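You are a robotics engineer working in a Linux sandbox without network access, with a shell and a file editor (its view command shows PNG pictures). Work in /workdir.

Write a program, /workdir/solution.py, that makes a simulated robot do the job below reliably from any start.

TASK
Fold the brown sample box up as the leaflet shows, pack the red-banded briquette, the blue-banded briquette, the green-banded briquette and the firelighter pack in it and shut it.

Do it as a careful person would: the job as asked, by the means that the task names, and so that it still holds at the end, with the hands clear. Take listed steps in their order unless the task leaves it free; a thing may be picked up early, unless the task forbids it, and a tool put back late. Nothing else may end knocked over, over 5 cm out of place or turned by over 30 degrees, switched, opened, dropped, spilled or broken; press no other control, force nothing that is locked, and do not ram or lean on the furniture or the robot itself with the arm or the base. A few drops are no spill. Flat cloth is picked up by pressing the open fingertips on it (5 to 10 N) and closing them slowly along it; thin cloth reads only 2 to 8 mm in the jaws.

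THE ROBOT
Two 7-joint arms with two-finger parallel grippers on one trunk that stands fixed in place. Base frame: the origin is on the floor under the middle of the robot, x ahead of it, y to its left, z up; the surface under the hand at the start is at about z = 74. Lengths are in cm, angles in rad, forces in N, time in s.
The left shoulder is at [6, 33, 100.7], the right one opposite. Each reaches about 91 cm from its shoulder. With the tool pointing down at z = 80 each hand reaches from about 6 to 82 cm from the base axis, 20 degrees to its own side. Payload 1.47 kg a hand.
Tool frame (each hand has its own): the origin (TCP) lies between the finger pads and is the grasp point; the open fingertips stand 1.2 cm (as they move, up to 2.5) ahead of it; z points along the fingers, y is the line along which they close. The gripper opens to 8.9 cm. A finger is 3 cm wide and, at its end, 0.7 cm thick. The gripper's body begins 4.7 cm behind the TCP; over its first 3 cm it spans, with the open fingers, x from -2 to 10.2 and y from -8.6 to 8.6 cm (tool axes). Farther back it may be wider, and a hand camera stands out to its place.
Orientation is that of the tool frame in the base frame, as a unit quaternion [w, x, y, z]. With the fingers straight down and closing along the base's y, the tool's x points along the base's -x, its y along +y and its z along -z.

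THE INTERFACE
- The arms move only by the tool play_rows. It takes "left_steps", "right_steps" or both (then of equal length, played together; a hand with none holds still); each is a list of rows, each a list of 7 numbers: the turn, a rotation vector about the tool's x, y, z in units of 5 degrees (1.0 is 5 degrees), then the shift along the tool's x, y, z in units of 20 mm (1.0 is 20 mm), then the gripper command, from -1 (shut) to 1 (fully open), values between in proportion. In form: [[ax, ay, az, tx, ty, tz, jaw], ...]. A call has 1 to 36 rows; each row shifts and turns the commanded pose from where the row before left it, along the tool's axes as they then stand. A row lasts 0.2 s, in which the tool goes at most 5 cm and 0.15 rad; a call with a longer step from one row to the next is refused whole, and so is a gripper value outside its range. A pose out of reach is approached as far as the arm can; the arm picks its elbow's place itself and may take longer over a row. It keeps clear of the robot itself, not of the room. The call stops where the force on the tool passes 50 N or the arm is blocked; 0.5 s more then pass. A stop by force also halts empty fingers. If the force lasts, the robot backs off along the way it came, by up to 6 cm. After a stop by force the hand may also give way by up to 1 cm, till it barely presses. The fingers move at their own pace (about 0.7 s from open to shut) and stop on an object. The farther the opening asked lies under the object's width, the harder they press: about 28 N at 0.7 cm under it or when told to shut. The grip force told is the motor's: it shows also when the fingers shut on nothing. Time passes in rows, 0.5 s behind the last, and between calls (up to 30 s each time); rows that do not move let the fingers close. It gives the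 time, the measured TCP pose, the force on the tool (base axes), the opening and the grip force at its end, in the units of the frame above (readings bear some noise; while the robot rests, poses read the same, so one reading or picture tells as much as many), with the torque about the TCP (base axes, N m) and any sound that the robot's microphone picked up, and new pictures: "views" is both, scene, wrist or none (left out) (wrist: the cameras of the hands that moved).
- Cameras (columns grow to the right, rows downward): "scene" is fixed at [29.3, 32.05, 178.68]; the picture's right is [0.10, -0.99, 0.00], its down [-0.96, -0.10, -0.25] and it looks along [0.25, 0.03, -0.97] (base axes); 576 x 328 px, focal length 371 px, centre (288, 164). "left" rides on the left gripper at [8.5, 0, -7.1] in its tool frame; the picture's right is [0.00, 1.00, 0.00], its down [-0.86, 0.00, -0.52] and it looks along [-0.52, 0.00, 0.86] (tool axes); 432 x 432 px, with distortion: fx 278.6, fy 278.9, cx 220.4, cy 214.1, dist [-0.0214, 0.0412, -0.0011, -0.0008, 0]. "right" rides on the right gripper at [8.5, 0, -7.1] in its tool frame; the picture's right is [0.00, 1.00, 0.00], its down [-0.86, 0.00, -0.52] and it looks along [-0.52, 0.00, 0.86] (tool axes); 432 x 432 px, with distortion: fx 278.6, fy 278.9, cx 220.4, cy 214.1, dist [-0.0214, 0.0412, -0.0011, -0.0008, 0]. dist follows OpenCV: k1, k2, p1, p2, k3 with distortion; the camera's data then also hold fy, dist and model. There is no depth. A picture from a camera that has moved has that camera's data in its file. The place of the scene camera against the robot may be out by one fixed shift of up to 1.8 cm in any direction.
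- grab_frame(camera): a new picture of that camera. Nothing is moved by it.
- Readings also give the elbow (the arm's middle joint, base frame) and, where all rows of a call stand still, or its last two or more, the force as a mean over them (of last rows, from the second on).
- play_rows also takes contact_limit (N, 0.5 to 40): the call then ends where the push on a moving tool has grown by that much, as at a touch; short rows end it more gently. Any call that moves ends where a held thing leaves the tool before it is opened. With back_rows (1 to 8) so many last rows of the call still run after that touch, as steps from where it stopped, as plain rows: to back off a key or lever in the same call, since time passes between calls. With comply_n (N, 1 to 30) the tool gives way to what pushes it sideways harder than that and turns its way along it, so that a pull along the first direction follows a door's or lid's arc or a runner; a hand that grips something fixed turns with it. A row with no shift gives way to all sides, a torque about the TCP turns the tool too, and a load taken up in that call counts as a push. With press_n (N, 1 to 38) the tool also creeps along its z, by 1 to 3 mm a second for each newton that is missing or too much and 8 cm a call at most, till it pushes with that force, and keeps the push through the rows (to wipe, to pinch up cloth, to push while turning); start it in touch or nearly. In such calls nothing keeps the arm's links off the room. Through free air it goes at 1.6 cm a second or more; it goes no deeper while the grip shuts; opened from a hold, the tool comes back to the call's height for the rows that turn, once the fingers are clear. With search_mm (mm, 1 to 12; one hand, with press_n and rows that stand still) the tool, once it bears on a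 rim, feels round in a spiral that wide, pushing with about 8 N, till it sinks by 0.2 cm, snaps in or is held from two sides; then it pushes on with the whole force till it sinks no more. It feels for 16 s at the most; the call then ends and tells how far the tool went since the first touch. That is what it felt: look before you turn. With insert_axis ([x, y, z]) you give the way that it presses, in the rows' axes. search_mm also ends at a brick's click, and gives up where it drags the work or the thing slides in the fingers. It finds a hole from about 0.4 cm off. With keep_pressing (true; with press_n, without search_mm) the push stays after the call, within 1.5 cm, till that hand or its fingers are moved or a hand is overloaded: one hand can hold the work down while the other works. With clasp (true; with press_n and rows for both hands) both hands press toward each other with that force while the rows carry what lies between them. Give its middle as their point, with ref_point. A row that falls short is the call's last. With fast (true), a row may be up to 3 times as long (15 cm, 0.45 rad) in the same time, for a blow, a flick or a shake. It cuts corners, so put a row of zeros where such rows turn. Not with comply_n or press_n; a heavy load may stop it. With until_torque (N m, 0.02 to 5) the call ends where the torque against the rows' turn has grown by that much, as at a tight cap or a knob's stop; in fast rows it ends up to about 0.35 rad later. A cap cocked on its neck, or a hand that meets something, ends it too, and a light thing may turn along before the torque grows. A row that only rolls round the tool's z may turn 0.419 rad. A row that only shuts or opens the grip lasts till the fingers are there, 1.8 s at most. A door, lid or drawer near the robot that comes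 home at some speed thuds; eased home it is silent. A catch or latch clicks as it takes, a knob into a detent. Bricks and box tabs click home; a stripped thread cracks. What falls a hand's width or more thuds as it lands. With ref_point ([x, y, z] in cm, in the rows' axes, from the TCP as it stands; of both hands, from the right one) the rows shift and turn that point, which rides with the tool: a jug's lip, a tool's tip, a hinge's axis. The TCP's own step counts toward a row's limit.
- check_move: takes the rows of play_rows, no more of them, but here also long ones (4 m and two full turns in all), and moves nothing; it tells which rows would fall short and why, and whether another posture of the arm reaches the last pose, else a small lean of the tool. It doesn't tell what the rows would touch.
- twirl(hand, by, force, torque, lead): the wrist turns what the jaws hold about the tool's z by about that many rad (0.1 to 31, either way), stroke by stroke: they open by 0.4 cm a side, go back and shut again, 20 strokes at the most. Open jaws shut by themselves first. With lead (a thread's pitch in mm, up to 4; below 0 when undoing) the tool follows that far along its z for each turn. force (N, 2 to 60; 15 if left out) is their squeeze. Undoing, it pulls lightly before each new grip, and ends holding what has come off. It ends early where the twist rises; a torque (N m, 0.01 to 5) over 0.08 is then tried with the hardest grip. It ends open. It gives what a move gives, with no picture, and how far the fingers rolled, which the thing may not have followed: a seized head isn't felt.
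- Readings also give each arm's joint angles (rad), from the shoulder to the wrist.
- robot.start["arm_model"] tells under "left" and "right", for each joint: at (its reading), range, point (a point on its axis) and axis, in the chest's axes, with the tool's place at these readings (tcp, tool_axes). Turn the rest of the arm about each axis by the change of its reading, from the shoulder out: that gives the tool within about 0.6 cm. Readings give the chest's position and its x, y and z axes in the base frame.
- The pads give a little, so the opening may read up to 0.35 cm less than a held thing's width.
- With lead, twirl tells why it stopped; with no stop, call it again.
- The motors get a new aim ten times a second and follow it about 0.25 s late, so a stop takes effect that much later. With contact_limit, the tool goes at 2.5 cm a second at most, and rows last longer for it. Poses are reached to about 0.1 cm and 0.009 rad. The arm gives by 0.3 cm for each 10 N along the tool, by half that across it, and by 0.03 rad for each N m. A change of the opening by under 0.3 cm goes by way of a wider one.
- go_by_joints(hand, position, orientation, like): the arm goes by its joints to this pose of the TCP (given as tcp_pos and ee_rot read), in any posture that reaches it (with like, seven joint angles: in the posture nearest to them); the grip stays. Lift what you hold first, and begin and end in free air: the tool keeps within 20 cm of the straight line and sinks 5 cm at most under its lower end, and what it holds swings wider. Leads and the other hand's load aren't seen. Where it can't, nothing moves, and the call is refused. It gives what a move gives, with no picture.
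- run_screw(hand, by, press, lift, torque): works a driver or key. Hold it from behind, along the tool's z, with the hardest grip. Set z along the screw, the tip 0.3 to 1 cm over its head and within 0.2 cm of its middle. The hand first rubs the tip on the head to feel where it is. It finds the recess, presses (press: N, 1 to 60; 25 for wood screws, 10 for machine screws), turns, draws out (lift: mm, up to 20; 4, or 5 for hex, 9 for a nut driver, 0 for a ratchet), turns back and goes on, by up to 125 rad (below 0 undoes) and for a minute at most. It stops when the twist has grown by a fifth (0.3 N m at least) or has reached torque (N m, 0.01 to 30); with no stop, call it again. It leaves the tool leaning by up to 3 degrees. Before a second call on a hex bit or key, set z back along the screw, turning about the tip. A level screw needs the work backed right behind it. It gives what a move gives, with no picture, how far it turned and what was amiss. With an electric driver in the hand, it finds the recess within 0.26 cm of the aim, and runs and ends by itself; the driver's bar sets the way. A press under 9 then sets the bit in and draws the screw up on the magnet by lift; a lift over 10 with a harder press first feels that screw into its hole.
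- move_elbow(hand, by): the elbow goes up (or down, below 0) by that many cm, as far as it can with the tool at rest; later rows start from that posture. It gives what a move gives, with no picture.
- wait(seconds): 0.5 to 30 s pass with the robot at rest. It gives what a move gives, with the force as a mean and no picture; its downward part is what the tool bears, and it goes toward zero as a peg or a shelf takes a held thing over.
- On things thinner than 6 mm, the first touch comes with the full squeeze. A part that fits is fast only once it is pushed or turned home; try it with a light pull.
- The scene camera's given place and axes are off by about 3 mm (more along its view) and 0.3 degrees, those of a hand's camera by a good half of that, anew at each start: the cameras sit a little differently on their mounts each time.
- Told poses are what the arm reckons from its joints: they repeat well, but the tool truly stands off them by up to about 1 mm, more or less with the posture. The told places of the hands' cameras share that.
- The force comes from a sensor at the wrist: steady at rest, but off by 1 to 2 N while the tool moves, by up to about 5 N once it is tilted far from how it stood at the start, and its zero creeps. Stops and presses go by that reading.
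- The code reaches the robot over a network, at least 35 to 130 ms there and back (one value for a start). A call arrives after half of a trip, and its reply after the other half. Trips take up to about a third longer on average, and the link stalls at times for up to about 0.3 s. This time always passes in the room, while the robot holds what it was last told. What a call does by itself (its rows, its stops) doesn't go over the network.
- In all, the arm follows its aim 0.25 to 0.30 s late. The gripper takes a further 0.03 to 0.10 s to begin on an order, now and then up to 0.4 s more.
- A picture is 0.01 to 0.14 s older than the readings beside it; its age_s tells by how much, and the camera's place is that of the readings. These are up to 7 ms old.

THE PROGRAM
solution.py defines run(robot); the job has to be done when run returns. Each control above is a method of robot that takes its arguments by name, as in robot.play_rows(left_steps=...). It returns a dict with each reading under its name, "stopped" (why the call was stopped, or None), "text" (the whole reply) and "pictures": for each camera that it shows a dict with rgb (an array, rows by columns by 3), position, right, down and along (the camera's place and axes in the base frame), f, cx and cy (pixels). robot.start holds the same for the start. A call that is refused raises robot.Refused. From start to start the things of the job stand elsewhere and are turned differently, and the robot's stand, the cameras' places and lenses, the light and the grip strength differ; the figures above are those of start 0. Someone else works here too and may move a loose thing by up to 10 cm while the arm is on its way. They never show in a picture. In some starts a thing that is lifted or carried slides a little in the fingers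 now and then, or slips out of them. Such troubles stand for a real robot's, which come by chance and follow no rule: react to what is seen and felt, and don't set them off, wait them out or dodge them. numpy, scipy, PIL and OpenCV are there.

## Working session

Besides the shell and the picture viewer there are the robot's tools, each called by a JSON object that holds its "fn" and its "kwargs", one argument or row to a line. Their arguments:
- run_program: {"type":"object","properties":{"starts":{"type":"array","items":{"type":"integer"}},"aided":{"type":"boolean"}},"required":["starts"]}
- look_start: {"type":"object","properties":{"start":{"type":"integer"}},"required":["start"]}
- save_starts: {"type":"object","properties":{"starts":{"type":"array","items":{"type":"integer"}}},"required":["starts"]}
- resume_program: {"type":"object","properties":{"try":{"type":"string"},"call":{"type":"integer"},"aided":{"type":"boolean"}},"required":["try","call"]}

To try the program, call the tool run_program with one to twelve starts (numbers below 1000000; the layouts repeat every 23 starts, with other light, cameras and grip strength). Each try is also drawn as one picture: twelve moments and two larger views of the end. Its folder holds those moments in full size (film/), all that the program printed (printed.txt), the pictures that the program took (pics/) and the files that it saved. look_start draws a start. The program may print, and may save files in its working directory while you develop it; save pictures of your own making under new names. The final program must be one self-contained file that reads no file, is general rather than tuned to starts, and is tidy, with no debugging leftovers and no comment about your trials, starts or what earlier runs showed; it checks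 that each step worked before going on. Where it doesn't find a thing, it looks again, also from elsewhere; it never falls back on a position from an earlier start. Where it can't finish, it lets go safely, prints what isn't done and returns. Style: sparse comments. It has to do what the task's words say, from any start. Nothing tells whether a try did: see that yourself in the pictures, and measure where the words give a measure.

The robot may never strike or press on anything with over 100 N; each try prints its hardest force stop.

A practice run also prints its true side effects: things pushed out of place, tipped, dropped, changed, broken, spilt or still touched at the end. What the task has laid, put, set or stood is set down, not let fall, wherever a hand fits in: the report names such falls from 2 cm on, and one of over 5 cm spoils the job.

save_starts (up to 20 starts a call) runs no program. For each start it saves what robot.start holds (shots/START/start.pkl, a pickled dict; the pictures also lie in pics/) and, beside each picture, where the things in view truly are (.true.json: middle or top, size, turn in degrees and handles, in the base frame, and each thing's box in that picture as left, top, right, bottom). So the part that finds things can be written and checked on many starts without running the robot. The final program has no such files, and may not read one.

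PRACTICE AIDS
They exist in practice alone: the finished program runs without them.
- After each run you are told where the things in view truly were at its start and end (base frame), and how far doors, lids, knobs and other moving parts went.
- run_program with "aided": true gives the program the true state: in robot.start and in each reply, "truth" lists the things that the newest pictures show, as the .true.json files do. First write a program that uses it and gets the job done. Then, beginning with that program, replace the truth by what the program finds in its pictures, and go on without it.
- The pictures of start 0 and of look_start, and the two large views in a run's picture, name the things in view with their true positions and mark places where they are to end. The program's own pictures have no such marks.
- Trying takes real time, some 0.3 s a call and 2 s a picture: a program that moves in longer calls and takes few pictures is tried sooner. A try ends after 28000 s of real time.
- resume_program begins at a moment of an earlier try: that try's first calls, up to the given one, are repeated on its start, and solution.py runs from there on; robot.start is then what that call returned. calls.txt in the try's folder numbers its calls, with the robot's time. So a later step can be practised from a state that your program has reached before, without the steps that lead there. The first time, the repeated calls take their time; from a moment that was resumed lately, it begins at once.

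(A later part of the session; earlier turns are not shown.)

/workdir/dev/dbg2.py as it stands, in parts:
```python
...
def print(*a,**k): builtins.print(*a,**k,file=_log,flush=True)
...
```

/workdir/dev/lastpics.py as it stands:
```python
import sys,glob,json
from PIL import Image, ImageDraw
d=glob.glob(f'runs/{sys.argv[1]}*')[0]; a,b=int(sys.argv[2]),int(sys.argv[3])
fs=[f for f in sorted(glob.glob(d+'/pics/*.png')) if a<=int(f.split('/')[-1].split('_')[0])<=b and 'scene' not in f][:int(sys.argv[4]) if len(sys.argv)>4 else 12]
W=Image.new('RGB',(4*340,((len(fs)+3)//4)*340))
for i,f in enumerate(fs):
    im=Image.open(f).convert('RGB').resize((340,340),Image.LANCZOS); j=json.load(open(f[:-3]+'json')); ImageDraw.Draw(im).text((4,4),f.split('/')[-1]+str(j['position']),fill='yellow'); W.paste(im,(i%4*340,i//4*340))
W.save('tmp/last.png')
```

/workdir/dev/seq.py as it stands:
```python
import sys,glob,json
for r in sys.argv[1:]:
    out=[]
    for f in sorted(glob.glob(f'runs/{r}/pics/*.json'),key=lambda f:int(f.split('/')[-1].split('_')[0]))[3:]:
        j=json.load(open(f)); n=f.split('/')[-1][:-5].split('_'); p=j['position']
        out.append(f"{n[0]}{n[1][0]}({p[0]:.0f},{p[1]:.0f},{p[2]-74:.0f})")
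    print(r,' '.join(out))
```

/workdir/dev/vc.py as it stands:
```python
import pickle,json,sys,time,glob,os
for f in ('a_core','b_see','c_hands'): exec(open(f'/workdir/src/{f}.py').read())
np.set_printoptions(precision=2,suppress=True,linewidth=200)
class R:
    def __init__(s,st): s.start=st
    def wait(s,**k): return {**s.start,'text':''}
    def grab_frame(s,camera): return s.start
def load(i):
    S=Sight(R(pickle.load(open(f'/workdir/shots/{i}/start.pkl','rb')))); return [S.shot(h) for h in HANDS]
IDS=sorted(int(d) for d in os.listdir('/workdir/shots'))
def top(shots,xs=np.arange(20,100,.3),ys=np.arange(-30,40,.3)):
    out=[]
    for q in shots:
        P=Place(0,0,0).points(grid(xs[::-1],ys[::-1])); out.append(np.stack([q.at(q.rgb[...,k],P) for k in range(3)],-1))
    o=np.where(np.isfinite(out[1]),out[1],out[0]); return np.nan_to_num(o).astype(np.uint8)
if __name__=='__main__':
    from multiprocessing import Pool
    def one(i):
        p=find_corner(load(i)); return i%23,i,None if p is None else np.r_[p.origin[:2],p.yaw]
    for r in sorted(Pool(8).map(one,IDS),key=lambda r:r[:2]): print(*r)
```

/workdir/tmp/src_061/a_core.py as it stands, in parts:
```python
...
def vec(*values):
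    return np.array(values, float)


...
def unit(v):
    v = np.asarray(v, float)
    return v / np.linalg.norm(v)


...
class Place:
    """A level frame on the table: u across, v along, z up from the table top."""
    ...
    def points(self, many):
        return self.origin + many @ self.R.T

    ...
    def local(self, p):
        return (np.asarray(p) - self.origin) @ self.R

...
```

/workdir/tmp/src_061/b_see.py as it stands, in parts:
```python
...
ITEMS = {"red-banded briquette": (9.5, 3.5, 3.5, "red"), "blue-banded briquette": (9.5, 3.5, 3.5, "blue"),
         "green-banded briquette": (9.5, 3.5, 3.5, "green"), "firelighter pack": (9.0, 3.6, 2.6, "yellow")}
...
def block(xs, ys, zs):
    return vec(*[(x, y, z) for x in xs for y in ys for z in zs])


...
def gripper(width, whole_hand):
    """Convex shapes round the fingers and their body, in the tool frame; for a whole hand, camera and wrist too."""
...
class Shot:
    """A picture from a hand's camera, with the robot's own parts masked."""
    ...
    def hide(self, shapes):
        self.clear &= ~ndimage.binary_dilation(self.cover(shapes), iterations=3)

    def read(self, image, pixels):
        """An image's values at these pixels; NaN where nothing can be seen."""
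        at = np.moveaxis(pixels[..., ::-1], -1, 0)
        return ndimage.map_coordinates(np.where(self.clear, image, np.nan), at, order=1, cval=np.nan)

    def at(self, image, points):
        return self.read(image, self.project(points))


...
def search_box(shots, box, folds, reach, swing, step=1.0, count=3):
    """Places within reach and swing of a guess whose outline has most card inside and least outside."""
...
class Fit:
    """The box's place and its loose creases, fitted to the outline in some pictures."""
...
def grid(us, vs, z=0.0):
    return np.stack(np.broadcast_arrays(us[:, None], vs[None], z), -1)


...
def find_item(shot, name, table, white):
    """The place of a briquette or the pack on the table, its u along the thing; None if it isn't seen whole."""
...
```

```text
truly, at the start (base frame, cm): brown sample box middle [47.6, 15.9, 74.1], turned -111.0 degrees; red-banded briquette middle [41.8, 37.1, 75.7], turned 142.0 degrees; brown sample box inside top [47.8, 15.9, 74.3], turned -111.0 degrees; blue-banded briquette middle [53.6, 53.5, 75.7], turned 2.0 degrees; green-banded briquette middle [62.3, 59.4, 75.7], turned 178.0 degrees; firelighter pack middle [62.1, 40.7, 75.3], turned -23.0 degrees; brown sample box right back ear middle [52.3, 0.7, 74.1], turned to 0.0 degrees (shut 90.0, open 0.0); brown sample box right side middle [43.1, 4.1, 74.1], turned to 0.0 degrees (shut 90.0, open 0.0); brown sample box right lid wing middle [61.8, -1.8, 74.1], turned to 0.0 degrees (shut 90.0, open 0.0); brown sample box back wall middle [56.8, 12.4, 74.1], turned to -0.0 degrees (shut 90.0, open 0.0); brown sample box lid middle [65.6, 9.1, 74.1], turned to 0.0 degrees (shut 90.0, open 0.0); brown sample box right front ear middle [33.8, 7.7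, 74.1], turned to -0.0 degrees (shut 90.0, open 0.0); folded green t-shirt middle [60.7, -22.0, 77.1], turned -89.0 degrees; brown sample box front wall middle [38.4, 19.4, 74.1], turned to -0.0 degrees (shut 90.0, open 0.0); brown sample box lid flap middle [73.9, 5.9, 74.1], turned to 0.0 degrees (shut 90.0, open 0.0); folded green t-shirt middle [61.0, -21.6, 75.0], turned -91.0 degrees
truly, at the end (base frame, cm): brown sample box middle [49.7, 13.5, 74.1], turned 91.0 degrees; red-banded briquette middle [49.8, 6.8, 76.0], turned -179.0 degrees; brown sample box inside top [49.5, 13.5, 74.3], turned 91.0 degrees; blue-banded briquette middle [50.0, 10.3, 76.0], turned 1.0 degrees; green-banded briquette middle [49.7, 14.6, 76.1], turned -179.0 degrees; firelighter pack middle [49.9, 19.8, 75.6], turned 0.0 degrees; folded green t-shirt middle [60.7, -22.0, 77.1], turned -89.0 degrees; brown sample box left lid wing middle [49.4, 3.8, 77.3], turned to 90.1 degrees (shut 90.0, open 0.0); brown sample box left side middle [49.8, 3.4, 76.6], turned to 89.6 degrees (shut 90.0, open 0.0); brown sample box left back ear middle [42.7, 6.0, 76.6], turned to 89.9 degrees (shut 90.0, open 0.0); folded green t-shirt middle [61.0, -21.6, 75.0], turned -91.0 degrees; brown sample box right lid wing middle [49.2, 23.2, 77.3], turned to 91.3 degrees (shut 90.0, open 0.0); brown sample box right side middle [49.6, 23.7, 76.6], turned to 89.6 degrees (shut 90.0, open 0.0); brown sample box right back ear middle [42.6, 20.9, 76.6], turned to 89.8 degrees (shut 90.0, open 0.0); brown sample box lid middle [49.0, 13.5, 79.1], turned to 91.8 degrees (shut 90.0, open 0.0); brown sample box back wall middle [42.2, 13.4, 76.6], turned to 87.4 degrees (shut 90.0, open 0.0)
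truly, parts that move: brown sample box right back ear turns from 90 (shut) to 0 (open) degrees: 0 at the start, -78.9 to 168.7 on the way, 89.8 at the end; brown sample box right side turns from 90 (shut) to 0 (open) degrees: 0 at the start, 0 to 161.2 on the way, 89.6 at the end; brown sample box right lid wing turns from 90 (shut) to 0 (open) degrees: 0 at the start, 0 to 168.8 on the way, 91.3 at the end; brown sample box back wall turns from 90 (shut) to 0 (open) degrees: -0 at the start, -0.1 to 87.4 on the way, 87.4 at the end; brown sample box lid turns from 90 (shut) to 0 (open) degrees: 0 at the start, -2.2 to 92.2 on the way, 91.8 at the end; brown sample box right front ear turns from 90 (shut) to 0 (open) degrees: -0 at the start, -78.8 to 147.6 on the way, 89.6 at the end; brown sample box front wall turns from 90 (shut) to 0 (open) degrees: -0 at the start, -0.3 to 90.6 on the way, 89.4 at the end; brown sample box lid flap turns from 90 (shut) to 0 (open) degrees: 0 at the start, 0 to 142 on the way, 87.8 at the end

start 4009: the program ran to its end; ended at 947 s after 527 calls; force stops 0; side effects: none; picture: runs/064_start4009/film.png
truly, at the start (base frame, cm): brown sample box middle [53.3, 24.1, 74.1], turned -57.0 degrees; red-banded briquette middle [42.2, 57.7, 75.7], turned 113.0 degrees; brown sample box inside top [53.4, 24.2, 74.3], turned -57.0 degrees; blue-banded briquette middle [57.1, 50.9, 75.7], turned 162.0 degrees; green-banded briquette middle [42.1, 45.2, 75.7], turned -94.0 degrees; firelighter pack middle [69.5, 56.7, 75.3], turned 10.0 degrees; brown sample box right front ear middle [51.7, 8.1, 74.1], turned to -0.0 degrees (shut 90.0, open 0.0); brown sample box inner wall middle [40.3, 15.7, 74.1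], turned to -0.0 degrees (shut 90.0, open 0.0); brown sample box wall top middle [42.6, 17.2, 74.1], turned to -0.0 degrees (shut 90.0, open 0.0); brown sample box front wall middle [45.0, 18.7, 74.1], turned to -0.0 degrees (shut 90.0, open 0.0); brown sample box right side middle [60.1, 13.5, 74.1], turned to 0.0 degrees (shut 90.0, open 0.0); folded green t-shirt middle [60.7, -17.0, 77.1], turned -89.0 degrees; folded green t-shirt middle [61.0, -16.5, 75.0], turned -91.0 degrees; brown sample box left front ear middle [38.0, 29.3, 74.1], turned to -0.0 degrees (shut 90.0, open 0.0); brown sample box right back ear middle [68.4, 18.9, 74.1], turned to 0.0 degrees (shut 90.0, open 0.0); brown sample box back wall middle [61.5, 29.5, 74.1], turned to -0.0 degrees (shut 90.0, open 0.0)
truly, at the end (base frame, cm): brown sample box middle [49.6, 18.7, 74.1], turned 90.0 degrees; red-banded briquette middle [49.6, 12.4, 76.0], turned 0.0 degrees; brown sample box inside top [49.4, 18.7, 74.3], turned 90.0 degrees; blue-banded briquette middle [49.4, 15.9, 76.0], turned 180.0 degrees; green-banded briquette middle [49.3, 19.3, 76.0], turned 180.0 degrees; firelighter pack middle [49.6, 24.7, 75.6], turned -1.0 degrees; folded green t-shirt middle [60.7, -17.0, 77.1], turned -89.0 degrees; brown sample box left lid wing middle [49.1, 9.0, 77.3], turned to 90.6 degrees (shut 90.0, open 0.0); brown sample box left side middle [49.5, 8.6, 76.6], turned to 89.6 degrees (shut 90.0, open 0.0); brown sample box left back ear middle [42.5, 11.3, 76.6], turned to 89.9 degrees (shut 90.0, open 0.0); folded green t-shirt middle [61.0, -16.5, 75.0], turned -91.0 degrees; brown sample box right lid wing middle [49.2, 28.4, 77.3], turned to 89.5 degrees (shut 90.0, open 0.0); brown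 sample box right side middle [49.6, 28.9, 76.6], turned to 89.5 degrees (shut 90.0, open 0.0); brown sample box right back ear middle [42.5, 26.2, 76.6], turned to 89.9 degrees (shut 90.0, open 0.0); brown sample box lid middle [48.8, 18.7, 79.1], turned to 91.8 degrees (shut 90.0, open 0.0); brown sample box back wall middle [42.0, 18.8, 76.6], turned to 87.4 degrees (shut 90.0, open 0.0)
truly, parts that move: brown sample box right front ear turns from 90 (shut) to 0 (open) degrees: -0 at the start, -78.2 to 145.2 on the way, 89.6 at the end; brown sample box inner wall turns from 90 (shut) to 0 (open) degrees: -0 at the start, -0 to 108 on the way, 93.6 at the end; brown sample box wall top turns from 90 (shut) to 0 (open) degrees: -0 at the start, -0 to 97 on the way, 85.6 at the end; brown sample box front wall turns from 90 (shut) to 0 (open) degrees: -0 at the start, -0.2 to 90.6 on the way, 89.4 at the end; brown sample box right side turns from 90 (shut) to 0 (open) degrees: 0 at the start, 0 to 160.9 on the way, 89.5 at the end; brown sample box left front ear turns from 90 (shut) to 0 (open) degrees: -0 at the start, -78.9 to 146.4 on the way, 89.6 at the end; brown sample box right back ear turns from 90 (shut) to 0 (open) degrees: 0 at the start, -78.2 to 167.4 on the way, 89.9 at the end; brown sample box back wall turns from 90 (shut) to 0 (open) degrees: -0 at the start, -1.9 to 90.6 on the way, 87.4 at the end

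start 4010: the program ran to its end; ended at 1008 s after 564 calls; force stops 0; side effects: none; picture: runs/064_start4010/film.png
truly, at the start (base frame, cm): brown sample box middle [54.7, 13.2, 74.1], turned -125.0 degrees; red-banded briquette middle [42.4, 40.1, 75.7], turned 172.0 degrees; brown sample box inside top [54.9, 13.2, 74.3], turned -125.0 degrees; blue-banded briquette middle [44.6, 49.5, 75.7], turned 17.0 degrees; green-banded briquette middle [62.6, 56.6, 75.7], turned 106.0 degrees; firelighter pack middle [66.1, 43.1, 75.3], turned -90.0 degrees; brown sample box right side middle [47.5, 2.9, 74.1], turned to 0.0 degrees (shut 90.0, open 0.0); brown sample box right front ear middle [39.3, 8.7, 74.1], turned to -0.0 degrees (shut 90.0, open 0.0); brown sample box right back ear middle [55.5, -2.7, 74.1], turned to 0.0 degrees (shut 90.0, open 0.0); brown sample box front wall middle [46.6, 18.9, 74.1], turned to -0.0 degrees (shut 90.0, open 0.0); brown sample box wall top middle [44.4, 20.5, 74.1], turned to 0.0 degrees (shut 90.0, open 0.0); brown sample box back wall middle [62.8, 7.6, 74.1], turned to 0.0 degrees (shut 90.0, open 0.0); brown sample box inner wall middle [42.1, 22.1, 74.1], turned to 0.0 degrees (shut 90.0, open 0.0); brown sample box right lid wing middle [64.0, -7.4, 74.1], turned to 0.0 degrees (shut 90.0, open 0.0); brown sample box lid middle [70.4, 2.2, 74.1], turned to 0.0 degrees (shut 90.0, open 0.0); brown sample box left side middle [62.0, 23.6, 74.1], turned to 0.0 degrees (shut 90.0, open 0.0)
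truly, at the end (base frame, cm): brown sample box middle [49.6, 13.9, 74.1], turned 91.0 degrees; red-banded briquette middle [49.8, 7.1, 76.1], turned -179.0 degrees; brown sample box inside top [49.5, 13.9, 74.3], turned 91.0 degrees; blue-banded briquette middle [49.5, 10.6, 76.1], turned 1.0 degrees; green-banded briquette middle [49.7, 14.5, 76.1], turned 1.0 degrees; firelighter pack middle [49.6, 19.8, 75.6], turned -180.0 degrees; folded green t-shirt middle [60.7, -22.0, 77.1], turned -89.0 degrees; brown sample box left lid wing middle [49.4, 4.2, 77.3], turned to 91.1 degrees (shut 90.0, open 0.0); brown sample box left side middle [49.8, 3.7, 76.6], turned to 89.5 degrees (shut 90.0, open 0.0); brown sample box left back ear middle [42.6, 6.4, 76.6], turned to 89.4 degrees (shut 90.0, open 0.0); folded green t-shirt middle [61.0, -21.6, 75.0], turned -91.0 degrees; brown sample box right lid wing middle [49.1, 23.6, 77.3], turned to 90.9 degrees (shut 90.0, open 0.0); brown sample box right side middle [49.5, 24.1, 76.6], turned to 89.5 degrees (shut 90.0, open 0.0); brown sample box right back ear middle [42.4, 21.2, 76.6], turned to 89.4 degrees (shut 90.0, open 0.0); brown sample box lid middle [48.9, 13.9, 79.1], turned to 91.9 degrees (shut 90.0, open 0.0); brown sample box back wall middle [42.1, 13.8, 76.6], turned to 87.4 degrees (shut 90.0, open 0.0)
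truly, parts that move: brown sample box right side turns from 90 (shut) to 0 (open) degrees: 0 at the start, 0 to 161.2 on the way, 89.5 at the end; brown sample box right front ear turns from 90 (shut) to 0 (open) degrees: -0 at the start, -78.9 to 144.4 on the way, 89.6 at the end; brown sample box right back ear turns from 90 (shut) to 0 (open) degrees: 0 at the start, -78.9 to 167.4 on the way, 89.4 at the end; brown sample box front wall turns from 90 (shut) to 0 (open) degrees: -0 at the start, -0.5 to 90.6 on the way, 89.4 at the end; brown sample box wall top turns from 90 (shut) to 0 (open) degrees: 0 at the start, 0 to 97.3 on the way, 85.4 at the end; brown sample box back wall turns from 90 (shut) to 0 (open) degrees: 0 at the start, -0.1 to 87.4 on the way, 87.4 at the end; brown sample box inner wall turns from 90 (shut) to 0 (open) degrees: 0 at the start, 0 to 110 on the way, 93.8 at the end; brown sample box right lid wing turns from 90 (shut) to 0 (open) degrees: 0 at the start, 0 to 167 on the way, 90.9 at the end
Trouble: stopped in row 13 (left hand): the held thing left the tool; the commanded pose is now the measured one

start 4011: the program ran to its end; ended at 1044 s after 578 calls; force stops 0; side effects: none; picture: runs/064_start4011/film.png
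truly, at the start (base frame, cm): brown sample box middle [55.3, 5.9, 74.1], turned -117.0 degrees; red-banded briquette middle [41.5, 36.1, 75.7], turned 53.0 degrees; brown sample box inside top [55.4, 5.9, 74.3], turned -117.0 degrees; blue-banded briquette middle [41.5, 49.7, 75.7], turned 172.0 degrees; green-banded briquette middle [59.5, 30.5, 75.7], turned 5.0 degrees; firelighter pack middle [52.8, 39.7, 75.3], turned 95.0 degrees; brown sample box front wall middle [46.5, 10.4, 74.1], turned to -0.0 degrees (shut 90.0, open 0.0); brown sample box wall top middle [44.0, 11.7, 74.1], turned to 0.0 degrees (shut 90.0, open 0.0); brown sample box right front ear middle [40.7, -0.8, 74.1], turned to -0.0 degrees (shut 90.0, open 0.0); brown sample box inner wall middle [41.5, 12.9, 74.1], turned to 0.0 degrees (shut 90.0, open 0.0); brown sample box right side middle [49.6, -5.3, 74.1], turned to 0.0 degrees (shut 90.0, open 0.0); brown sample box left front ear middle [52.1, 21.7, 74.1], turned to -0.0 degrees (shut 90.0, open 0.0); brown sample box back wall middle [64.1, 1.5, 74.1], turned to -0.0 degrees (shut 90.0, open 0.0); brown sample box right back ear middle [58.3, -9.7, 74.1], turned to 0.0 degrees (shut 90.0, open 0.0); brown sample box left side middle [61.0, 17.2, 74.1], turned to 0.0 degrees (shut 90.0, open 0.0); brown sample box left back ear middle [69.7, 12.7, 74.1], turned to 0.0 degrees (shut 90.0, open 0.0)
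truly, at the end (base frame, cm): brown sample box middle [49.6, 8.7, 74.1], turned 90.0 degrees; red-banded briquette middle [49.9, 1.6, 76.1], turned 1.0 degrees; brown sample box inside top [49.4, 8.7, 74.3], turned 90.0 degrees; blue-banded briquette middle [49.5, 5.5, 76.1], turned -180.0 degrees; green-banded briquette middle [49.7, 9.1, 76.0], turned 0.0 degrees; firelighter pack middle [52.8, 39.6, 75.3], turned 95.0 degrees; brown sample box left lid wing middle [32.9, -1.1, 82.2], turned to 91.5 degrees (shut 90.0, open 0.0); folded green t-shirt middle [60.7, -27.0, 77.1], turned -89.0 degrees; brown sample box left side middle [49.6, -1.5, 76.6], turned to 89.1 degrees (shut 90.0, open 0.0); brown sample box left back ear middle [42.6, 1.2, 76.6], turned to 91.1 degrees (shut 90.0, open 0.0); folded green t-shirt middle [61.0, -26.6, 75.0], turned -91.0 degrees; brown sample box right lid wing middle [32.8, 18.2, 82.2], turned to 91.3 degrees (shut 90.0, open 0.0); brown sample box lid flap middle [26.8, 8.5, 86.0], turned to 72.9 degrees (shut 90.0, open 0.0); brown sample box right side middle [49.5, 18.8, 76.6], turned to 89.1 degrees (shut 90.0, open 0.0); brown sample box lid middle [32.1, 8.6, 80.4], turned to -0.4 degrees (shut 90.0, open 0.0); brown sample box right back ear middle [42.5, 16.1, 76.6], turned to 91.6 degrees (shut 90.0, open 0.0)
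truly, parts that move: brown sample box front wall turns from 90 (shut) to 0 (open) degrees: -0 at the start, -0.2 to 90.6 on the way, 89.4 at the end; brown sample box wall top turns from 90 (shut) to 0 (open) degrees: 0 at the start, 0 to 97.2 on the way, 85.9 at the end; brown sample box right front ear turns from 90 (shut) to 0 (open) degrees: -0 at the start, -78.9 to 145.2 on the way, 89.6 at the end; brown sample box inner wall turns from 90 (shut) to 0 (open) degrees: 0 at the start, 0 to 110.3 on the way, 93.2 at the end; brown sample box right side turns from 90 (shut) to 0 (open) degrees: 0 at the start, 0 to 161.3 on the way, 89.1 at the end; brown sample box left front ear turns from 90 (shut) to 0 (open) degrees: -0 at the start, -78.9 to 147.5 on the way, 89.6 at the end; brown sample box back wall turns from 90 (shut) to 0 (open) degrees: -0 at the start, -0.1 to 32.9 on the way, 32.3 at the end; brown sample box right back ear turns from 90 (shut) to 0 (open) degrees: 0 at the start, -78.9 to 167.6 on the way, 91.6 at the end
Trouble: stopped in row 10 (left hand): the force on the tool changed by as much as was asked; the commanded pose now lies on the row's line, as far along as the tool got
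Trouble: stopped in row 10 (left hand): the force on the tool changed by as much as was asked; the commanded pose now lies on the row's line, as far along as the tool got
Trouble: stopped in row 10 (left hand): the force on the tool changed by as much as was asked; the commanded pose now lies on the row's line, as far along as the tool got
Trouble: stopped in row 10 (left hand): the force on the tool changed by as much as was asked; the commanded pose now lies on the row's line, as far along as the tool got
Not done: packing the firelighter pack, shutting the lid. Reason: stopped in row 10 (left hand): the force on the tool changed by as much as was asked; the commanded pose now lies on the row's line, as far along as the tool got.
```

```bash
cd /workdir; python3 dev/seq.py 064_start4011 | tr ' ' '\n' | tail -16 | tr '\n' ' '; python3 dev/lastpics.py 064_start4011 570 700 8
```

```text
442l(62,10,30) 456r(44,-7,30) 468r(50,-7,30) 476l(47,43,21) 491l(60,9,31) 498l(50,48,21) 514l(60,8,31) 527l(60,8,31) 531l(68,30,21) 546l(60,9,31) 558l(60,8,31) 569l(60,9,31) 574l(52,48,21) 591l(54,8,34) 603l(54,9,34) 616l(54,8,34) 
```

View /workdir/tmp/last.png

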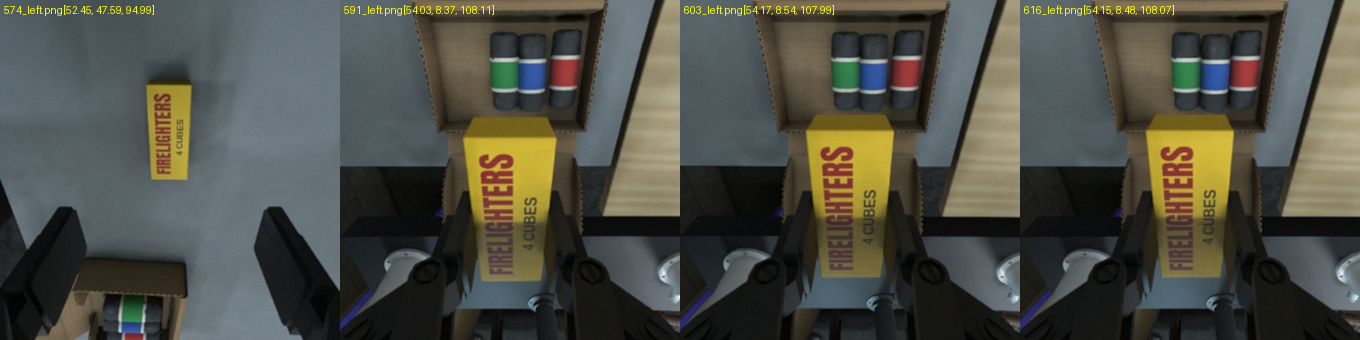

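```bash
cd /workdir && cat dev/build.sh; cat dev/dbg2.py | head -70; sed -n '/^5[4-6][0-9] /p' runs/064_start4011/calls.txt | tr '\n' ';'; python3 dev/lastpics.py 064_start4011 546 569 4
```

```text
#!/bin/bash
# build.sh LAST [VERBOSE [run-prefix step]...]
cd /workdir; python3 - "$@" <<'P'
import sys,glob,json,re
a=sys.argv[1:]; s=''.join(open(f).read() for f in sorted(glob.glob('src/*.py'))); S=[]
for r,k in zip(a[2::2],a[3::2]):
    d=glob.glob(f'runs/{r}*')[0]; S+=[x for x in map(json.loads,open(d+'/states.txt')) if x['step']==int(k)][:1]
    c=[l.rstrip()[:60] for l in open(d+'/calls.txt') if re.search(r'\b%.1f\b'%S[-1]['clock'],l)]; print(d,S[-1]['clock'],c)
open('solution.py','w').write(s+f"\nLAST={a[0]}; VERBOSE={a[1] if len(a)>1 else 0}; STATE={S!r}\n"+open('dev/dbg2.py').read())
P
python3 -m py_compile solution.py; date

import builtins, pickle, time, warnings
warnings.simplefilter('ignore')
_log=open('log.txt','w')
np.set_printoptions(precision=2, suppress=True, linewidth=200)
def print(*a,**k): builtins.print(*a,**k,file=_log,flush=True)
SH={'right side':'RS','left side':'LS','right front ear':'RFE','left front ear':'LFE','right back ear':'RBE','left back ear':'LBE','front wall':'FW','wall top':'WT','inner wall':'IW','back wall':'BW','lid':'LID','lid flap':'FLAP','left lid wing':'LW','right lid wing':'RW'}
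MY={**SH,'flap':'FLAP','left wing':'LW','right wing':'RW'}
TR={}; JOB=[None]; OLD={}
def clock(): return f"{JOB[0].arms.last['clock']:.0f}s"
def truebox():
    b=TR.get('brown sample box')
    if not b: return None
    A=[(0,0)];B=[b['centre'][:2]]
    return Place(*b['centre'][:2],b['yaw'])
def tr(tag='',all=False):
    a=JOB[0].arms; o=[]; b=TR.get('brown sample box')
    if b: o.append(f"box({b['centre'][0]},{b['centre'][1]},{b['yaw']:.0f}"+(f" tilt{b['tilt']}" if b['tilt'] else '')+')')
    for k,v in SH.items():
        t=TR.get('brown sample box '+k)
        if t and abs(t['now']-(0 if all else OLD.get(v,0)))>=2.5: o.append(f"{v}={t['now']:.0f}"); OLD[v]=t['now']
    for h in HANDS:
        f=a.force(h)
        if np.linalg.norm(f)>2: o.append(h[0]+'F'+str(np.round(f@JOB[0].box.R if JOB[0].box else f).astype(int)))
    print(clock(),tag,' '.join(o))
_note=Arms.note
def note(self,reply):
    _note(self,reply)
    for t in reply.get('truth',[]):
        o=TR.get(t['name'])
        if o and t['name'] in ITEMS and JOB[0].carried!=t['name'] and np.linalg.norm(np.subtract(o['centre'],t['centre']))>1: print(clock(),'   MOVED',t['name'],o['centre'],t['centre'])
        TR[t['name']]=t
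    m=re.findall(r'[^.\n]*(?:lick|hud|rack|sound|hear)[^.\n]*',reply['text'])
    if m or (reply['stopped'] and 'as much as was asked' not in reply['stopped']): print('   >>',(reply['stopped'] or '')[:110],m)
Arms.note=note
_play=Arms.play
def play(self,paths,*x,**o):
    s=_play(self,paths,*x,**o)
    f=sys._getframe(1)
    while f.f_code.co_name in ('move','shift','rest','ease','touch'): f=f.f_back
    if VERBOSE and f.f_code.co_name not in ('travel','release','go'): tr(f'    {f.f_code.co_name}:{f.f_lineno} '+'+'.join(h[0]+f' w{self.width(h):.1f}' for h in paths)+(' STOP' if s else '')+(' short!' if re.search('short|meet',self.last['text']) else ''))
    if s and 'short' in s:
        print('   SHORT',s,'|',self.last['text'][-200:].replace('\n',' | '))
        for h,p in paths.items():
            print('   ',h,self.pose(h)[0],np.degrees(self.last[h+'_joint angles']).round(),'goal',p[-1][0])
            try: print('   CHECK',self.robot.check_move(**{h+'_steps':self.rows(h,p[-1:])})['text'][:300])
            except Exception as e: print(e)
    return s
import sys
Arms.play=play
_st=Arms.straighten
def st(self,hand,p,R):
    q=self.joints(hand); t=self.last['clock']; _st(self,hand,p,R); miss=np.linalg.norm(p-self.pose(hand)[0])
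    if self.last['clock']-t>3.5 or miss>.5: print('   straighten',hand,np.degrees(q).round(),'->',np.degrees(self.joints(hand)).round(),f"{self.last['clock']-t:.1f}s miss {miss:.1f}")
Arms.straighten=st
_F=Fit.__init__; LASTFIT=[None]
def F(self,*a,**k):
    _F(self,*a,**k)
    if LASTFIT[0] is None or self.hits>LASTFIT[0].hits: LASTFIT[0]=self
Fit.__init__=F
def state(j): return dict(table=j.table and (*j.table.origin[:2],j.table.yaw),box=j.box and (*j.box.origin[:2],j.box.yaw),white=j.white is not None and j.white.tolist(),folds=j.folds,fast=sorted(j.fast),packed=sorted(j.packed),items={k:(*p.origin[:2],p.yaw) for k,p in j.items.items()},mounts={h:m.tolist() for h,m in j.mounts.items()},holding=j.holding,carried=j.carried,gap=j.arms.gap,pressed=j.arms.pressed,clicks=j.arms.heard.count('click'),clock=j.arms.last['clock'])
import json
def dump(o): return json.dumps(o,default=float)
_fit=Sight.fit; N=[0]
def fit(self,shot,creases=()):
    LASTFIT[0]=None; before=state(self); before=json.loads(dump(before)); t=time.time(); ok=_fit(self,shot,creases); f=LASTFIT[0]; tb=truebox(); N[0]+=1
    e='' if tb is None else np.r_[tb.local(f.box.origin)[:2],wrap(f.box.yaw-tb.yaw)]
    fo=' '.join(f"{MY[k]}={v:.0f}"+(f"/{TR[q]['now']:.0f}" if (q:='brown sample box '+{v:k for k,v in SH.items()}[MY[k]]) in TR else '') for k,v in f.folds.items() if k not in self.fast)
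    print(clock(),f'  fit#{N[0]}','OK' if ok else 'UNSURE',self.table.local(f.box.origin)[:2].round(1),round(f.box.yaw,1),'err',e,f.hits,round(f.share,2),fo,f'{time.time()-t:.1f}s' if time.time()-t>1.5 else '')
    ok2,jpg=cv2.imencode('.png',np.asarray(shot.data['rgb'],np.uint8))
540 979.9 s play_rows;541 982.6 s play_rows;542 983.7 s play_rows;543 985.3 s play_rows;544 986.1 s play_rows;545 988.6 s play_rows;546 989.6 s play_rows;547 992.4 s play_rows;548 993.5 s wait;549 993.6 s grab_frame;550 994.8 s play_rows;551 997.0 s play_rows;552 998.7 s play_rows;553 1001.4 s play_rows;554 1002.4 s play_rows;555 1004.1 s play_rows;556 1004.9 s play_rows;557 1007.4 s play_rows;558 1008.4 s play_rows;559 1011.3 s play_rows;560 1012.4 s wait;561 1012.5 s grab_frame;562 1013.7 s play_rows;563 1015.8 s play_rows;564 1017.6 s play_rows;565 1020.5 s play_rows;566 1021.6 s play_rows;567 1023.2 s play_rows;568 1024.1 s play_rows;569 1026.5 s play_rows;
```

View /workdir/tmp/last.png

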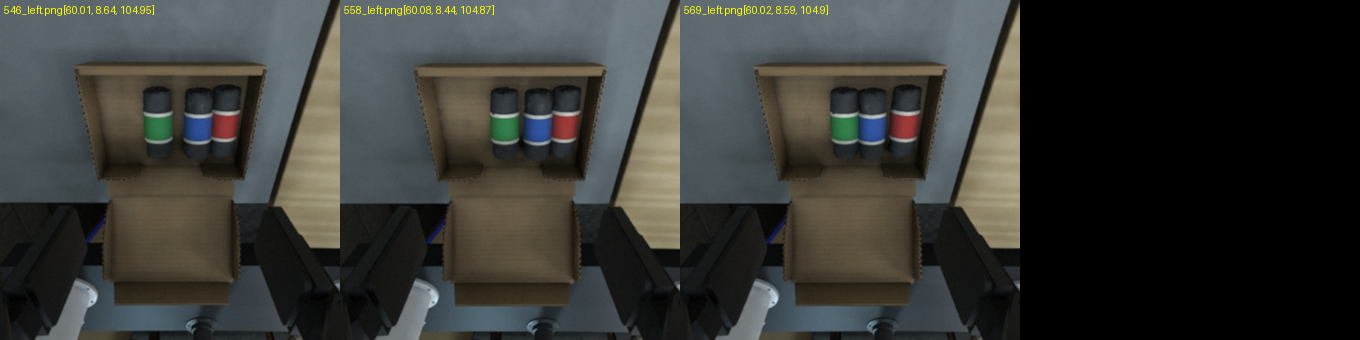

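```bash
cd /workdir && cat > dev/vg.py <<'EOF'
exec(open('/workdir/dev/vc.py').read().split("if __name__")[0])
from PIL import Image
def shot(d,n,w=8.9):
    f=glob.glob(f'/workdir/runs/{d}/pics/{n:03d}_*.json')[0]; j=json.load(open(f)); j={k:(np.array(v) if isinstance(v,list) else v) for k,v in j.items()}
    j['rgb']=np.asarray(Image.open(f[:-4]+'png').convert('RGB')); s=Shot(j,np.zeros(6))
    y=j['right']; z=unit(0.86*j['along']-0.52*j['down']); x=np.cross(y,z); Rm=np.column_stack([x,y,z]); p=j['position']-Rm@(8.5,0,-7.1)
    load=[block((-5.5,5.5),(-2.1,2.1),(-.8,3.8))] if w<8 else []
    s.hide([p+c@Rm.T for c in gripper(w,False)+load]); return s
FOLDS={**dict.fromkeys(("front wall","wall top","inner wall","left side","right side","left front ear","right front ear","left back ear","right back ear","left wing","right wing"),90),'flap':70,'back wall':33}
if __name__=='__main__':
    d='064_start4011'; table=Place(33.8,-9,0); s0=shot(d,574); bare=table.points(grid(np.arange(2,35),np.arange(35,75))); white=vec(*[np.nanmedian(s0.at(s0.logs[...,k],bare)) for k in range(3)])
    for n,w in ((546,8.9),(558,8.9),(569,8.9),(591,3.5),(603,3.5),(616,3.5)):
        s=shot(d,n,w); s.hide([table.points(block((x,x+10),(-16,.3),(0,))) for x in range(-20,60,10)]); f=Fit([s],Place(49.6,8.7,90),FOLDS,['back wall','flap'])
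        print(n,f.box.origin[:2],round(f.box.yaw,1),f.hits,[(nm[:3],f.box.local(p.origin)[:2],round(p.yaw)) for nm in list(ITEMS)[:3] if (p:=find_item(s,nm,table,white))])
EOF
python3 dev/vg.py; sed -n '70,140p' dev/dbg2.py
```

```text
546 [49.62  8.84] 90.3 138 [('red', array([-7.59, -0.14]), 4), ('blu', array([-3.74,  0.27]), 8), ('gre', array([1.78, 0.2 ]), 0)]
558 [49.65  8.83] 90.4 142 [('red', array([-7.59, -0.09]), 4), ('blu', array([-3.72,  0.31]), 6), ('gre', array([0.79, 0.23]), 0)]
569 [49.63  8.65] 90.0 149 [('red', array([-7.18, -0.14]), 2), ('blu', array([-2.97,  0.29]), 164), ('gre', array([1.07, 0.13]), 178)]
591 [49.72  8.67] 90.0 40 [('red', array([-7.17, -0.29]), 2), ('blu', array([-2.74,  0.12]), 6), ('gre', array([1.03, 0.02]), 0)]
603 [49.77  8.65] 90.0 42 [('red', array([-7.16, -0.28]), 0), ('blu', array([-2.81,  0.18]), 6), ('gre', array([ 1.03, -0.03]), 178)]
616 [49.72  8.82] 90.5 43 [('red', array([-6.43,  0.06]), 96), ('blu', array([-3.37,  0.14]), 12), ('gre', array([ 0.6 , -0.07]), 0)]
    ok2,jpg=cv2.imencode('.png',np.asarray(shot.data['rgb'],np.uint8))
    pickle.dump(dict(data={k:v for k,v in shot.data.items() if k!='rgb'},png=jpg,clear=np.packbits(shot.clear),mount=shot.mount,before=before,after=json.loads(dump(state(self))),creases=list(creases),truth=dict(TR)),open(f'fit{N[0]}.pkl','wb'))
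    return ok
Sight.fit=fit
_ni=Sight.note_items
def ni(self,shot):
    s=_ni(self,shot)
    print(clock(),'  items',*[n[:3]+(str(np.r_[self.items[n].local(vec(*TR[n]['centre']))[:2],wrap(self.items[n].yaw-TR[n]['yaw'],180)].round(1)) if n in TR else '')+(f'@{self.box.local(self.items[n].origin)[:2].round(1)}' if self.in_box(n) else '') for n in ITEMS if n in s])
    return s
Sight.note_items=ni
def run(robot):
    job=JOB[0]=Job(robot); todo=job.steps(); first=0
    for t in robot.start.get('truth',[]): TR[t['name']]=t
    try:
        if STATE:
            S=min(STATE,key=lambda s:abs(s['clock']-robot.start['clock'])); first=S['step']; job.table,job.box=Place(*S['table']),Place(*S['box']); job.white=vec(*S['white']); job.folds,job.fast=S['folds'],set(S['fast'])
            job.items={k:Place(*p) for k,p in S['items'].items()}; job.holding,job.carried=S['holding'],S['carried']; job.packed=set(S.get('packed',[])); job.arms.gap,job.arms.pressed=S['gap'],S['pressed']; job.arms.heard='click '*S['clicks']
            for h in HANDS: job.mounts[h][:]=S['mounts'][h]
        else:
            job.survey(); print('table',job.table.origin[:2],job.table.yaw,'box',job.box.origin[:2],job.box.yaw)
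        for k,(title,step) in list(enumerate(todo))[first:LAST+1]:
            open('states.txt','a').write(dump({**state(job),'step':k})+'\n')
            tr(f'=== {k} {title}',True)
            job.attempt(step)
            if k==2: print('mounts',*job.mounts.values(),'table',job.table.origin[:2],job.table.yaw)
        open('states.txt','a').write(dump({**state(job),'step':k+1})+'\n')
        tr('=== DONE',True)
    except (Trouble,robot.Refused) as t:
        tr(f'=== GAVE UP {t}',True)
    if LAST>=len(todo)-1: 
        with suppress(Trouble): job.withdraw()
        tr('end',True)
```

```bash
cd /workdir && cat > solution.py <<'EOF'
import numpy as np
def run(robot):
    s=robot.start
    print(s['stopped'],s['left_tcp_pos'],s['left_ee_rot'],s['left_ft_force'],s['left_moment'],s['left_grip_width'])
    r=robot.wait(seconds=0.5); print(r['left_tcp_pos'],r['left_ft_force'],r['left_moment'])
    for c in ('left','scene'):
        g=robot.grab_frame(camera=c)
        for t in g.get('truth',[]):
            if 'shirt' not in t['name'] and c=='left': print({k:v for k,v in t.items() if k in('name','centre','yaw','now','tilt')})
EOF
```

```text
(no output)
```

{"fn": "resume_program", "kwargs": {
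  "try": "064_start4011",
  "call": 541,
  "aided": true
}}

```text
start 4011: the program ran to its end; ended at 984 s after 3 calls; force stops 0; side effects: sample log is still touched; firelighters is still touched; picture: runs/065_start4011/film.png
truly, at the start (base frame, cm): brown sample box middle [55.3, 5.9, 74.1], turned -117.0 degrees; red-banded briquette middle [41.5, 36.1, 75.7], turned 53.0 degrees; brown sample box inside top [55.4, 5.9, 74.3], turned -117.0 degrees; blue-banded briquette middle [41.5, 49.7, 75.7], turned 172.0 degrees; green-banded briquette middle [59.5, 30.5, 75.7], turned 5.0 degrees; firelighter pack middle [52.8, 39.7, 75.3], turned 95.0 degrees; brown sample box front wall middle [46.5, 10.4, 74.1], turned to -0.0 degrees (shut 90.0, open 0.0); brown sample box wall top middle [44.0, 11.7, 74.1], turned to 0.0 degrees (shut 90.0, open 0.0); brown sample box right front ear middle [40.7, -0.8, 74.1], turned to -0.0 degrees (shut 90.0, open 0.0); brown sample box inner wall middle [41.5, 12.9, 74.1], turned to 0.0 degrees (shut 90.0, open 0.0); brown sample box right side middle [49.6, -5.3, 74.1], turned to 0.0 degrees (shut 90.0, open 0.0); brown sample box left front ear middle [52.1, 21.7, 74.1], turned to -0.0 degrees (shut 90.0, open 0.0); brown sample box back wall middle [64.1, 1.5, 74.1], turned to -0.0 degrees (shut 90.0, open 0.0); brown sample box right back ear middle [58.3, -9.7, 74.1], turned to 0.0 degrees (shut 90.0, open 0.0); brown sample box left side middle [61.0, 17.2, 74.1], turned to 0.0 degrees (shut 90.0, open 0.0); brown sample box left back ear middle [69.7, 12.7, 74.1], turned to 0.0 degrees (shut 90.0, open 0.0)
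truly, at the end (base frame, cm): brown sample box middle [49.6, 8.7, 74.1], turned 90.0 degrees; red-banded briquette middle [49.9, 1.6, 76.1], turned 1.0 degrees; brown sample box inside top [49.4, 8.7, 74.3], turned 90.0 degrees; blue-banded briquette middle [49.5, 6.0, 76.0], turned -179.0 degrees; green-banded briquette middle [49.7, 9.5, 76.0], turned 0.0 degrees; firelighter pack middle [50.0, 13.0, 77.6], turned 0.0 degrees; brown sample box right side middle [49.5, 18.8, 76.6], turned to 89.1 degrees (shut 90.0, open 0.0); brown sample box right back ear middle [42.5, 16.1, 76.6], turned to 91.6 degrees (shut 90.0, open 0.0); brown sample box wall top middle [56.7, 8.7, 79.1], turned to 85.9 degrees (shut 90.0, open 0.0); brown sample box inner wall middle [56.3, 8.7, 76.7], turned to 93.2 degrees (shut 90.0, open 0.0); brown sample box front wall middle [57.0, 8.7, 76.6], turned to 89.4 degrees (shut 90.0, open 0.0); brown sample box back wall middle [40.1, 8.6, 75.5], turned to 32.3 degrees (shut 90.0, open 0.0); brown sample box left back ear middle [42.6, 1.2, 76.6], turned to 91.1 degrees (shut 90.0, open 0.0); brown sample box left side middle [49.6, -1.5, 76.6], turned to 89.1 degrees (shut 90.0, open 0.0); brown sample box right lid wing middle [32.8, 18.2, 82.2], turned to 91.3 degrees (shut 90.0, open 0.0); brown sample box lid middle [32.1, 8.6, 80.4], turned to -0.4 degrees (shut 90.0, open 0.0)
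truly, parts that move: brown sample box front wall turns from 90 (shut) to 0 (open) degrees: -0 at the start, -0.2 to 90.6 on the way, 89.4 at the end; brown sample box wall top turns from 90 (shut) to 0 (open) degrees: 0 at the start, 0 to 97.2 on the way, 85.9 at the end; brown sample box right front ear turns from 90 (shut) to 0 (open) degrees: -0 at the start, -78.9 to 145.2 on the way, 89.6 at the end; brown sample box inner wall turns from 90 (shut) to 0 (open) degrees: 0 at the start, 0 to 110.3 on the way, 93.2 at the end; brown sample box right side turns from 90 (shut) to 0 (open) degrees: 0 at the start, 0 to 161.3 on the way, 89.1 at the end; brown sample box left front ear turns from 90 (shut) to 0 (open) degrees: -0 at the start, -78.9 to 147.5 on the way, 89.6 at the end; brown sample box back wall turns from 90 (shut) to 0 (open) degrees: -0 at the start, -0.1 to 32.9 on the way, 32.3 at the end; brown sample box right back ear turns from 90 (shut) to 0 (open) degrees: 0 at the start, -78.9 to 167.6 on the way, 91.6 at the end
stopped in row 10 (left hand): the force on the tool changed by as much as was asked; the commanded pose now lies on the row's line, as far along as the tool got [49.42, 13.05, 79.77] [-0.001, 1.0, 0.002, 0.0] [-0.9, 1.2, 0.9] [-0.11, -0.06, -0.01] 3.56
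[49.44, 13.03, 79.79] [-0.7, 0.8, 0.6] [-0.08, -0.05, 0.0]
{'name': 'brown sample box', 'centre': [49.6, 8.7, 74.1], 'yaw': 90.0, 'tilt': 0}
{'name': 'red-banded briquette', 'centre': [49.9, 1.6, 76.1], 'yaw': 1.0, 'tilt': 0}
{'name': 'brown sample box inside', 'yaw': 90.0}
{'name': 'blue-banded briquette', 'centre': [49.5, 6.0, 76.0], 'yaw': -179.0, 'tilt': 30}
{'name': 'green-banded briquette', 'centre': [49.7, 9.5, 76.0], 'yaw': 0.0, 'tilt': 30}
{'name': 'firelighter pack', 'centre': [50.0, 13.0, 77.6], 'yaw': 0.0, 'tilt': 1}
{'name': 'brown sample box right side', 'centre': [49.5, 18.8, 76.6], 'now': 89.1}
{'name': 'brown sample box right back ear', 'centre': [42.5, 16.1, 76.6], 'now': 91.6}
{'name': 'brown sample box right front ear', 'centre': [56.6, 16.0, 76.6], 'now': 89.6}
{'name': 'brown sample box wall top', 'centre': [56.7, 8.7, 79.1], 'now': 85.9}
{'name': 'brown sample box inner wall', 'centre': [56.3, 8.7, 76.7], 'now': 93.2}
{'name': 'brown sample box front wall', 'centre': [57.0, 8.7, 76.6], 'now': 89.4}
{'name': 'brown sample box back wall', 'centre': [40.1, 8.6, 75.5], 'now': 32.3}
{'name': 'brown sample box left front ear', 'centre': [56.7, 1.4, 76.6], 'now': 89.6}
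{'name': 'brown sample box left back ear', 'centre': [42.6, 1.2, 76.6], 'now': 91.1}
{'name': 'brown sample box left side', 'centre': [49.6, -1.5, 76.6], 'now': 89.1}
```

```bash
cd /workdir && python3 - <<'EOF'
exec(open('/workdir/dev/vg.py').read().rsplit('if __name__',1)[0])
d='064_start4011'; table=Place(33.8,-9,0); s=shot(d,574); bare=table.points(grid(np.arange(2,35),np.arange(35,75))); white=vec(*[np.nanmedian(s.at(s.logs[...,k],bare)) for k in range(3)])
box=Place(49.6,8.7,90)
print([(nm[:3],box.local(p.origin)[:2],round(p.yaw)) for nm in ITEMS if (p:=find_item(s,nm,table,white))])
EOF
```

```text
[('fir', array([30.58, -3.14]), 95)]
```

```bash
cd /workdir && python3 - <<'EOF'
exec(open('/workdir/dev/vg.py').read().rsplit('if __name__',1)[0])
d='064_start4011'; table=Place(33.8,-9,0); s0=shot(d,2); bare=table.points(grid(np.arange(2,35),np.arange(35,75))); white=vec(*[np.nanmedian(s0.at(s0.logs[...,k],bare)) for k in range(3)])
box=Place(49.6,8.7,90); rng=np.random.default_rng(1)
for n in (574,569):
  s=shot(d,n)
  for k in range(8):
    s.mount=np.r_[rng.normal(0,.15,3),rng.normal(0,.003,3)]*(k>0)
    print(n,[(nm[:3],box.local(p.origin)[:2],round(p.yaw)) for nm in ITEMS if (p:=find_item(s,nm,table,white))])
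s=shot(d,574); im=s.rgb.astype(np.uint8).copy(); im[~s.clear]=im[~s.clear]*.5+(0,0,90); cv2.imwrite('tmp/m.png',cv2.resize(im[300:,60:330,::-1],None,fx=3,fy=3))
EOF
```

```text
574 [('fir', array([30.59, -3.14]), 95)]
574 [('fir', array([30.45, -3.06]), 95)]
574 [('fir', array([30.55, -3.04]), 95)]
574 [('fir', array([30.62, -2.92]), 95)]
574 [('fir', array([30.87, -2.7 ]), 95)]
574 [('fir', array([30.64, -3.41]), 95)]
574 [('fir', array([30.83, -3.12]), 95)]
574 [('fir', array([30.72, -3.12]), 95)]
569 [('red', array([-7.22, -0.17]), 2), ('blu', array([-2.98,  0.24]), 164), ('gre', array([1.  , 0.09]), 178)]
569 [('red', array([-7.47, -0.28]), 2), ('blu', array([-3.29,  0.07]), 166), ('gre', array([ 0.78, -0.05]), 178)]
569 [('red', array([-7.34, -0.23]), 2), ('blu', array([-3.  ,  0.17]), 164), ('gre', array([1.05, 0.07]), 178)]
569 [('red', array([-7.21, -0.03]), 2), ('blu', array([-2.97,  0.36]), 164), ('gre', array([1.13, 0.26]), 0)]
569 [('red', array([-7.2 ,  0.09]), 2), ('blu', array([-2.97,  0.46]), 164), ('gre', array([1.11, 0.39]), 0)]
569 [('red', array([-7.39, -0.16]), 2), ('blu', array([-3.17,  0.23]), 164), ('gre', array([0.88, 0.13]), 178)]
569 [('red', array([-7.41, -0.08]), 2), ('blu', array([-3.14,  0.32]), 166), ('gre', array([1.  , 0.27]), 0)]
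569 [('red', array([-7.4 , -0.09]), 2), ('blu', array([-3.12,  0.34]), 166), ('gre', array([0.98, 0.1 ]), 178)]
```

View /workdir/tmp/m.png

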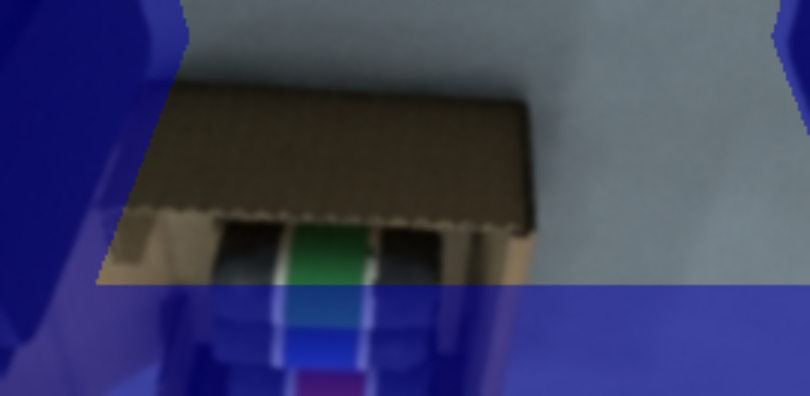

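```bash
cd /workdir && python3 dev/seq.py 064_start4011 | tr ' ' '\n' | head -16 | tr '\n' ' '; sed -i 's/def shot(d,n,w=8.9):/def shot(d,n,w=8.9,mount=None):/; s/s=Shot(j,np.zeros(6))/s=Shot(j,np.zeros(6) if mount is None else mount)/' dev/vg.py; python3 - <<'EOF'
exec(open('/workdir/dev/vg.py').read().rsplit('if __name__',1)[0])
d='064_start4011'; table=Place(33.8,-9,0); s0=shot(d,2); bare=table.points(grid(np.arange(2,35),np.arange(35,75))); white=vec(*[np.nanmedian(s0.at(s0.logs[...,k],bare)) for k in range(3)])
N=[int(f.split('/')[-1][:3]) for f in sorted(glob.glob(f'/workdir/runs/{d}/pics/*_left.json')) if abs(json.load(open(f))['position'][2]-105)<.4 and int(f.split('/')[-1][:3])>5][:3]; print('\n',N)
m=np.zeros(6); S=[shot(d,n,mount=m) for n in N]
for s in S: s.hide([table.points(block((x,x+10),(-16,.3),(0,))) for x in range(-20,60,10)])
b=search_box(S,Place(37.5,10.5,-90),{},3,6)[0]; f=Fit(S,b,{},mounts=[m]); print(f.share,m)
box=Place(49.6,8.7,90); s=shot(d,574,mount=m)
print([(nm[:3],box.local(p.origin)[:2],round(p.yaw)) for nm in ITEMS if (p:=find_item(s,nm,table,white))])
EOF
```

```text
064_start4011 002l(32,49,41) 004r(38,5,33) 023l(54,7,33) 038l(51,10,33) 053l(51,11,33) 068l(52,10,33) 083l(51,10,33) 088l(43,19,31) 091l(49,6,31) 095l(35,6,31) 100r(34,13,31) 103r(48,17,31) 107r(46,3,31) 120r(48,-5,30) 133r(49,-3,30) 
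 [88, 91, 95]
0.9287410926365796 [ 0.2   0.21  0.43 -0.01  0.    0.  ]
[('fir', array([30.5 , -3.35]), 95)]
```

{"fn": "save_starts", "kwargs": {
  "starts": [4011]
}}

```text
shots/4011: start.pkl, pics/000_scene.true.json, pics/000_right.true.json, pics/000_left.true.json
```

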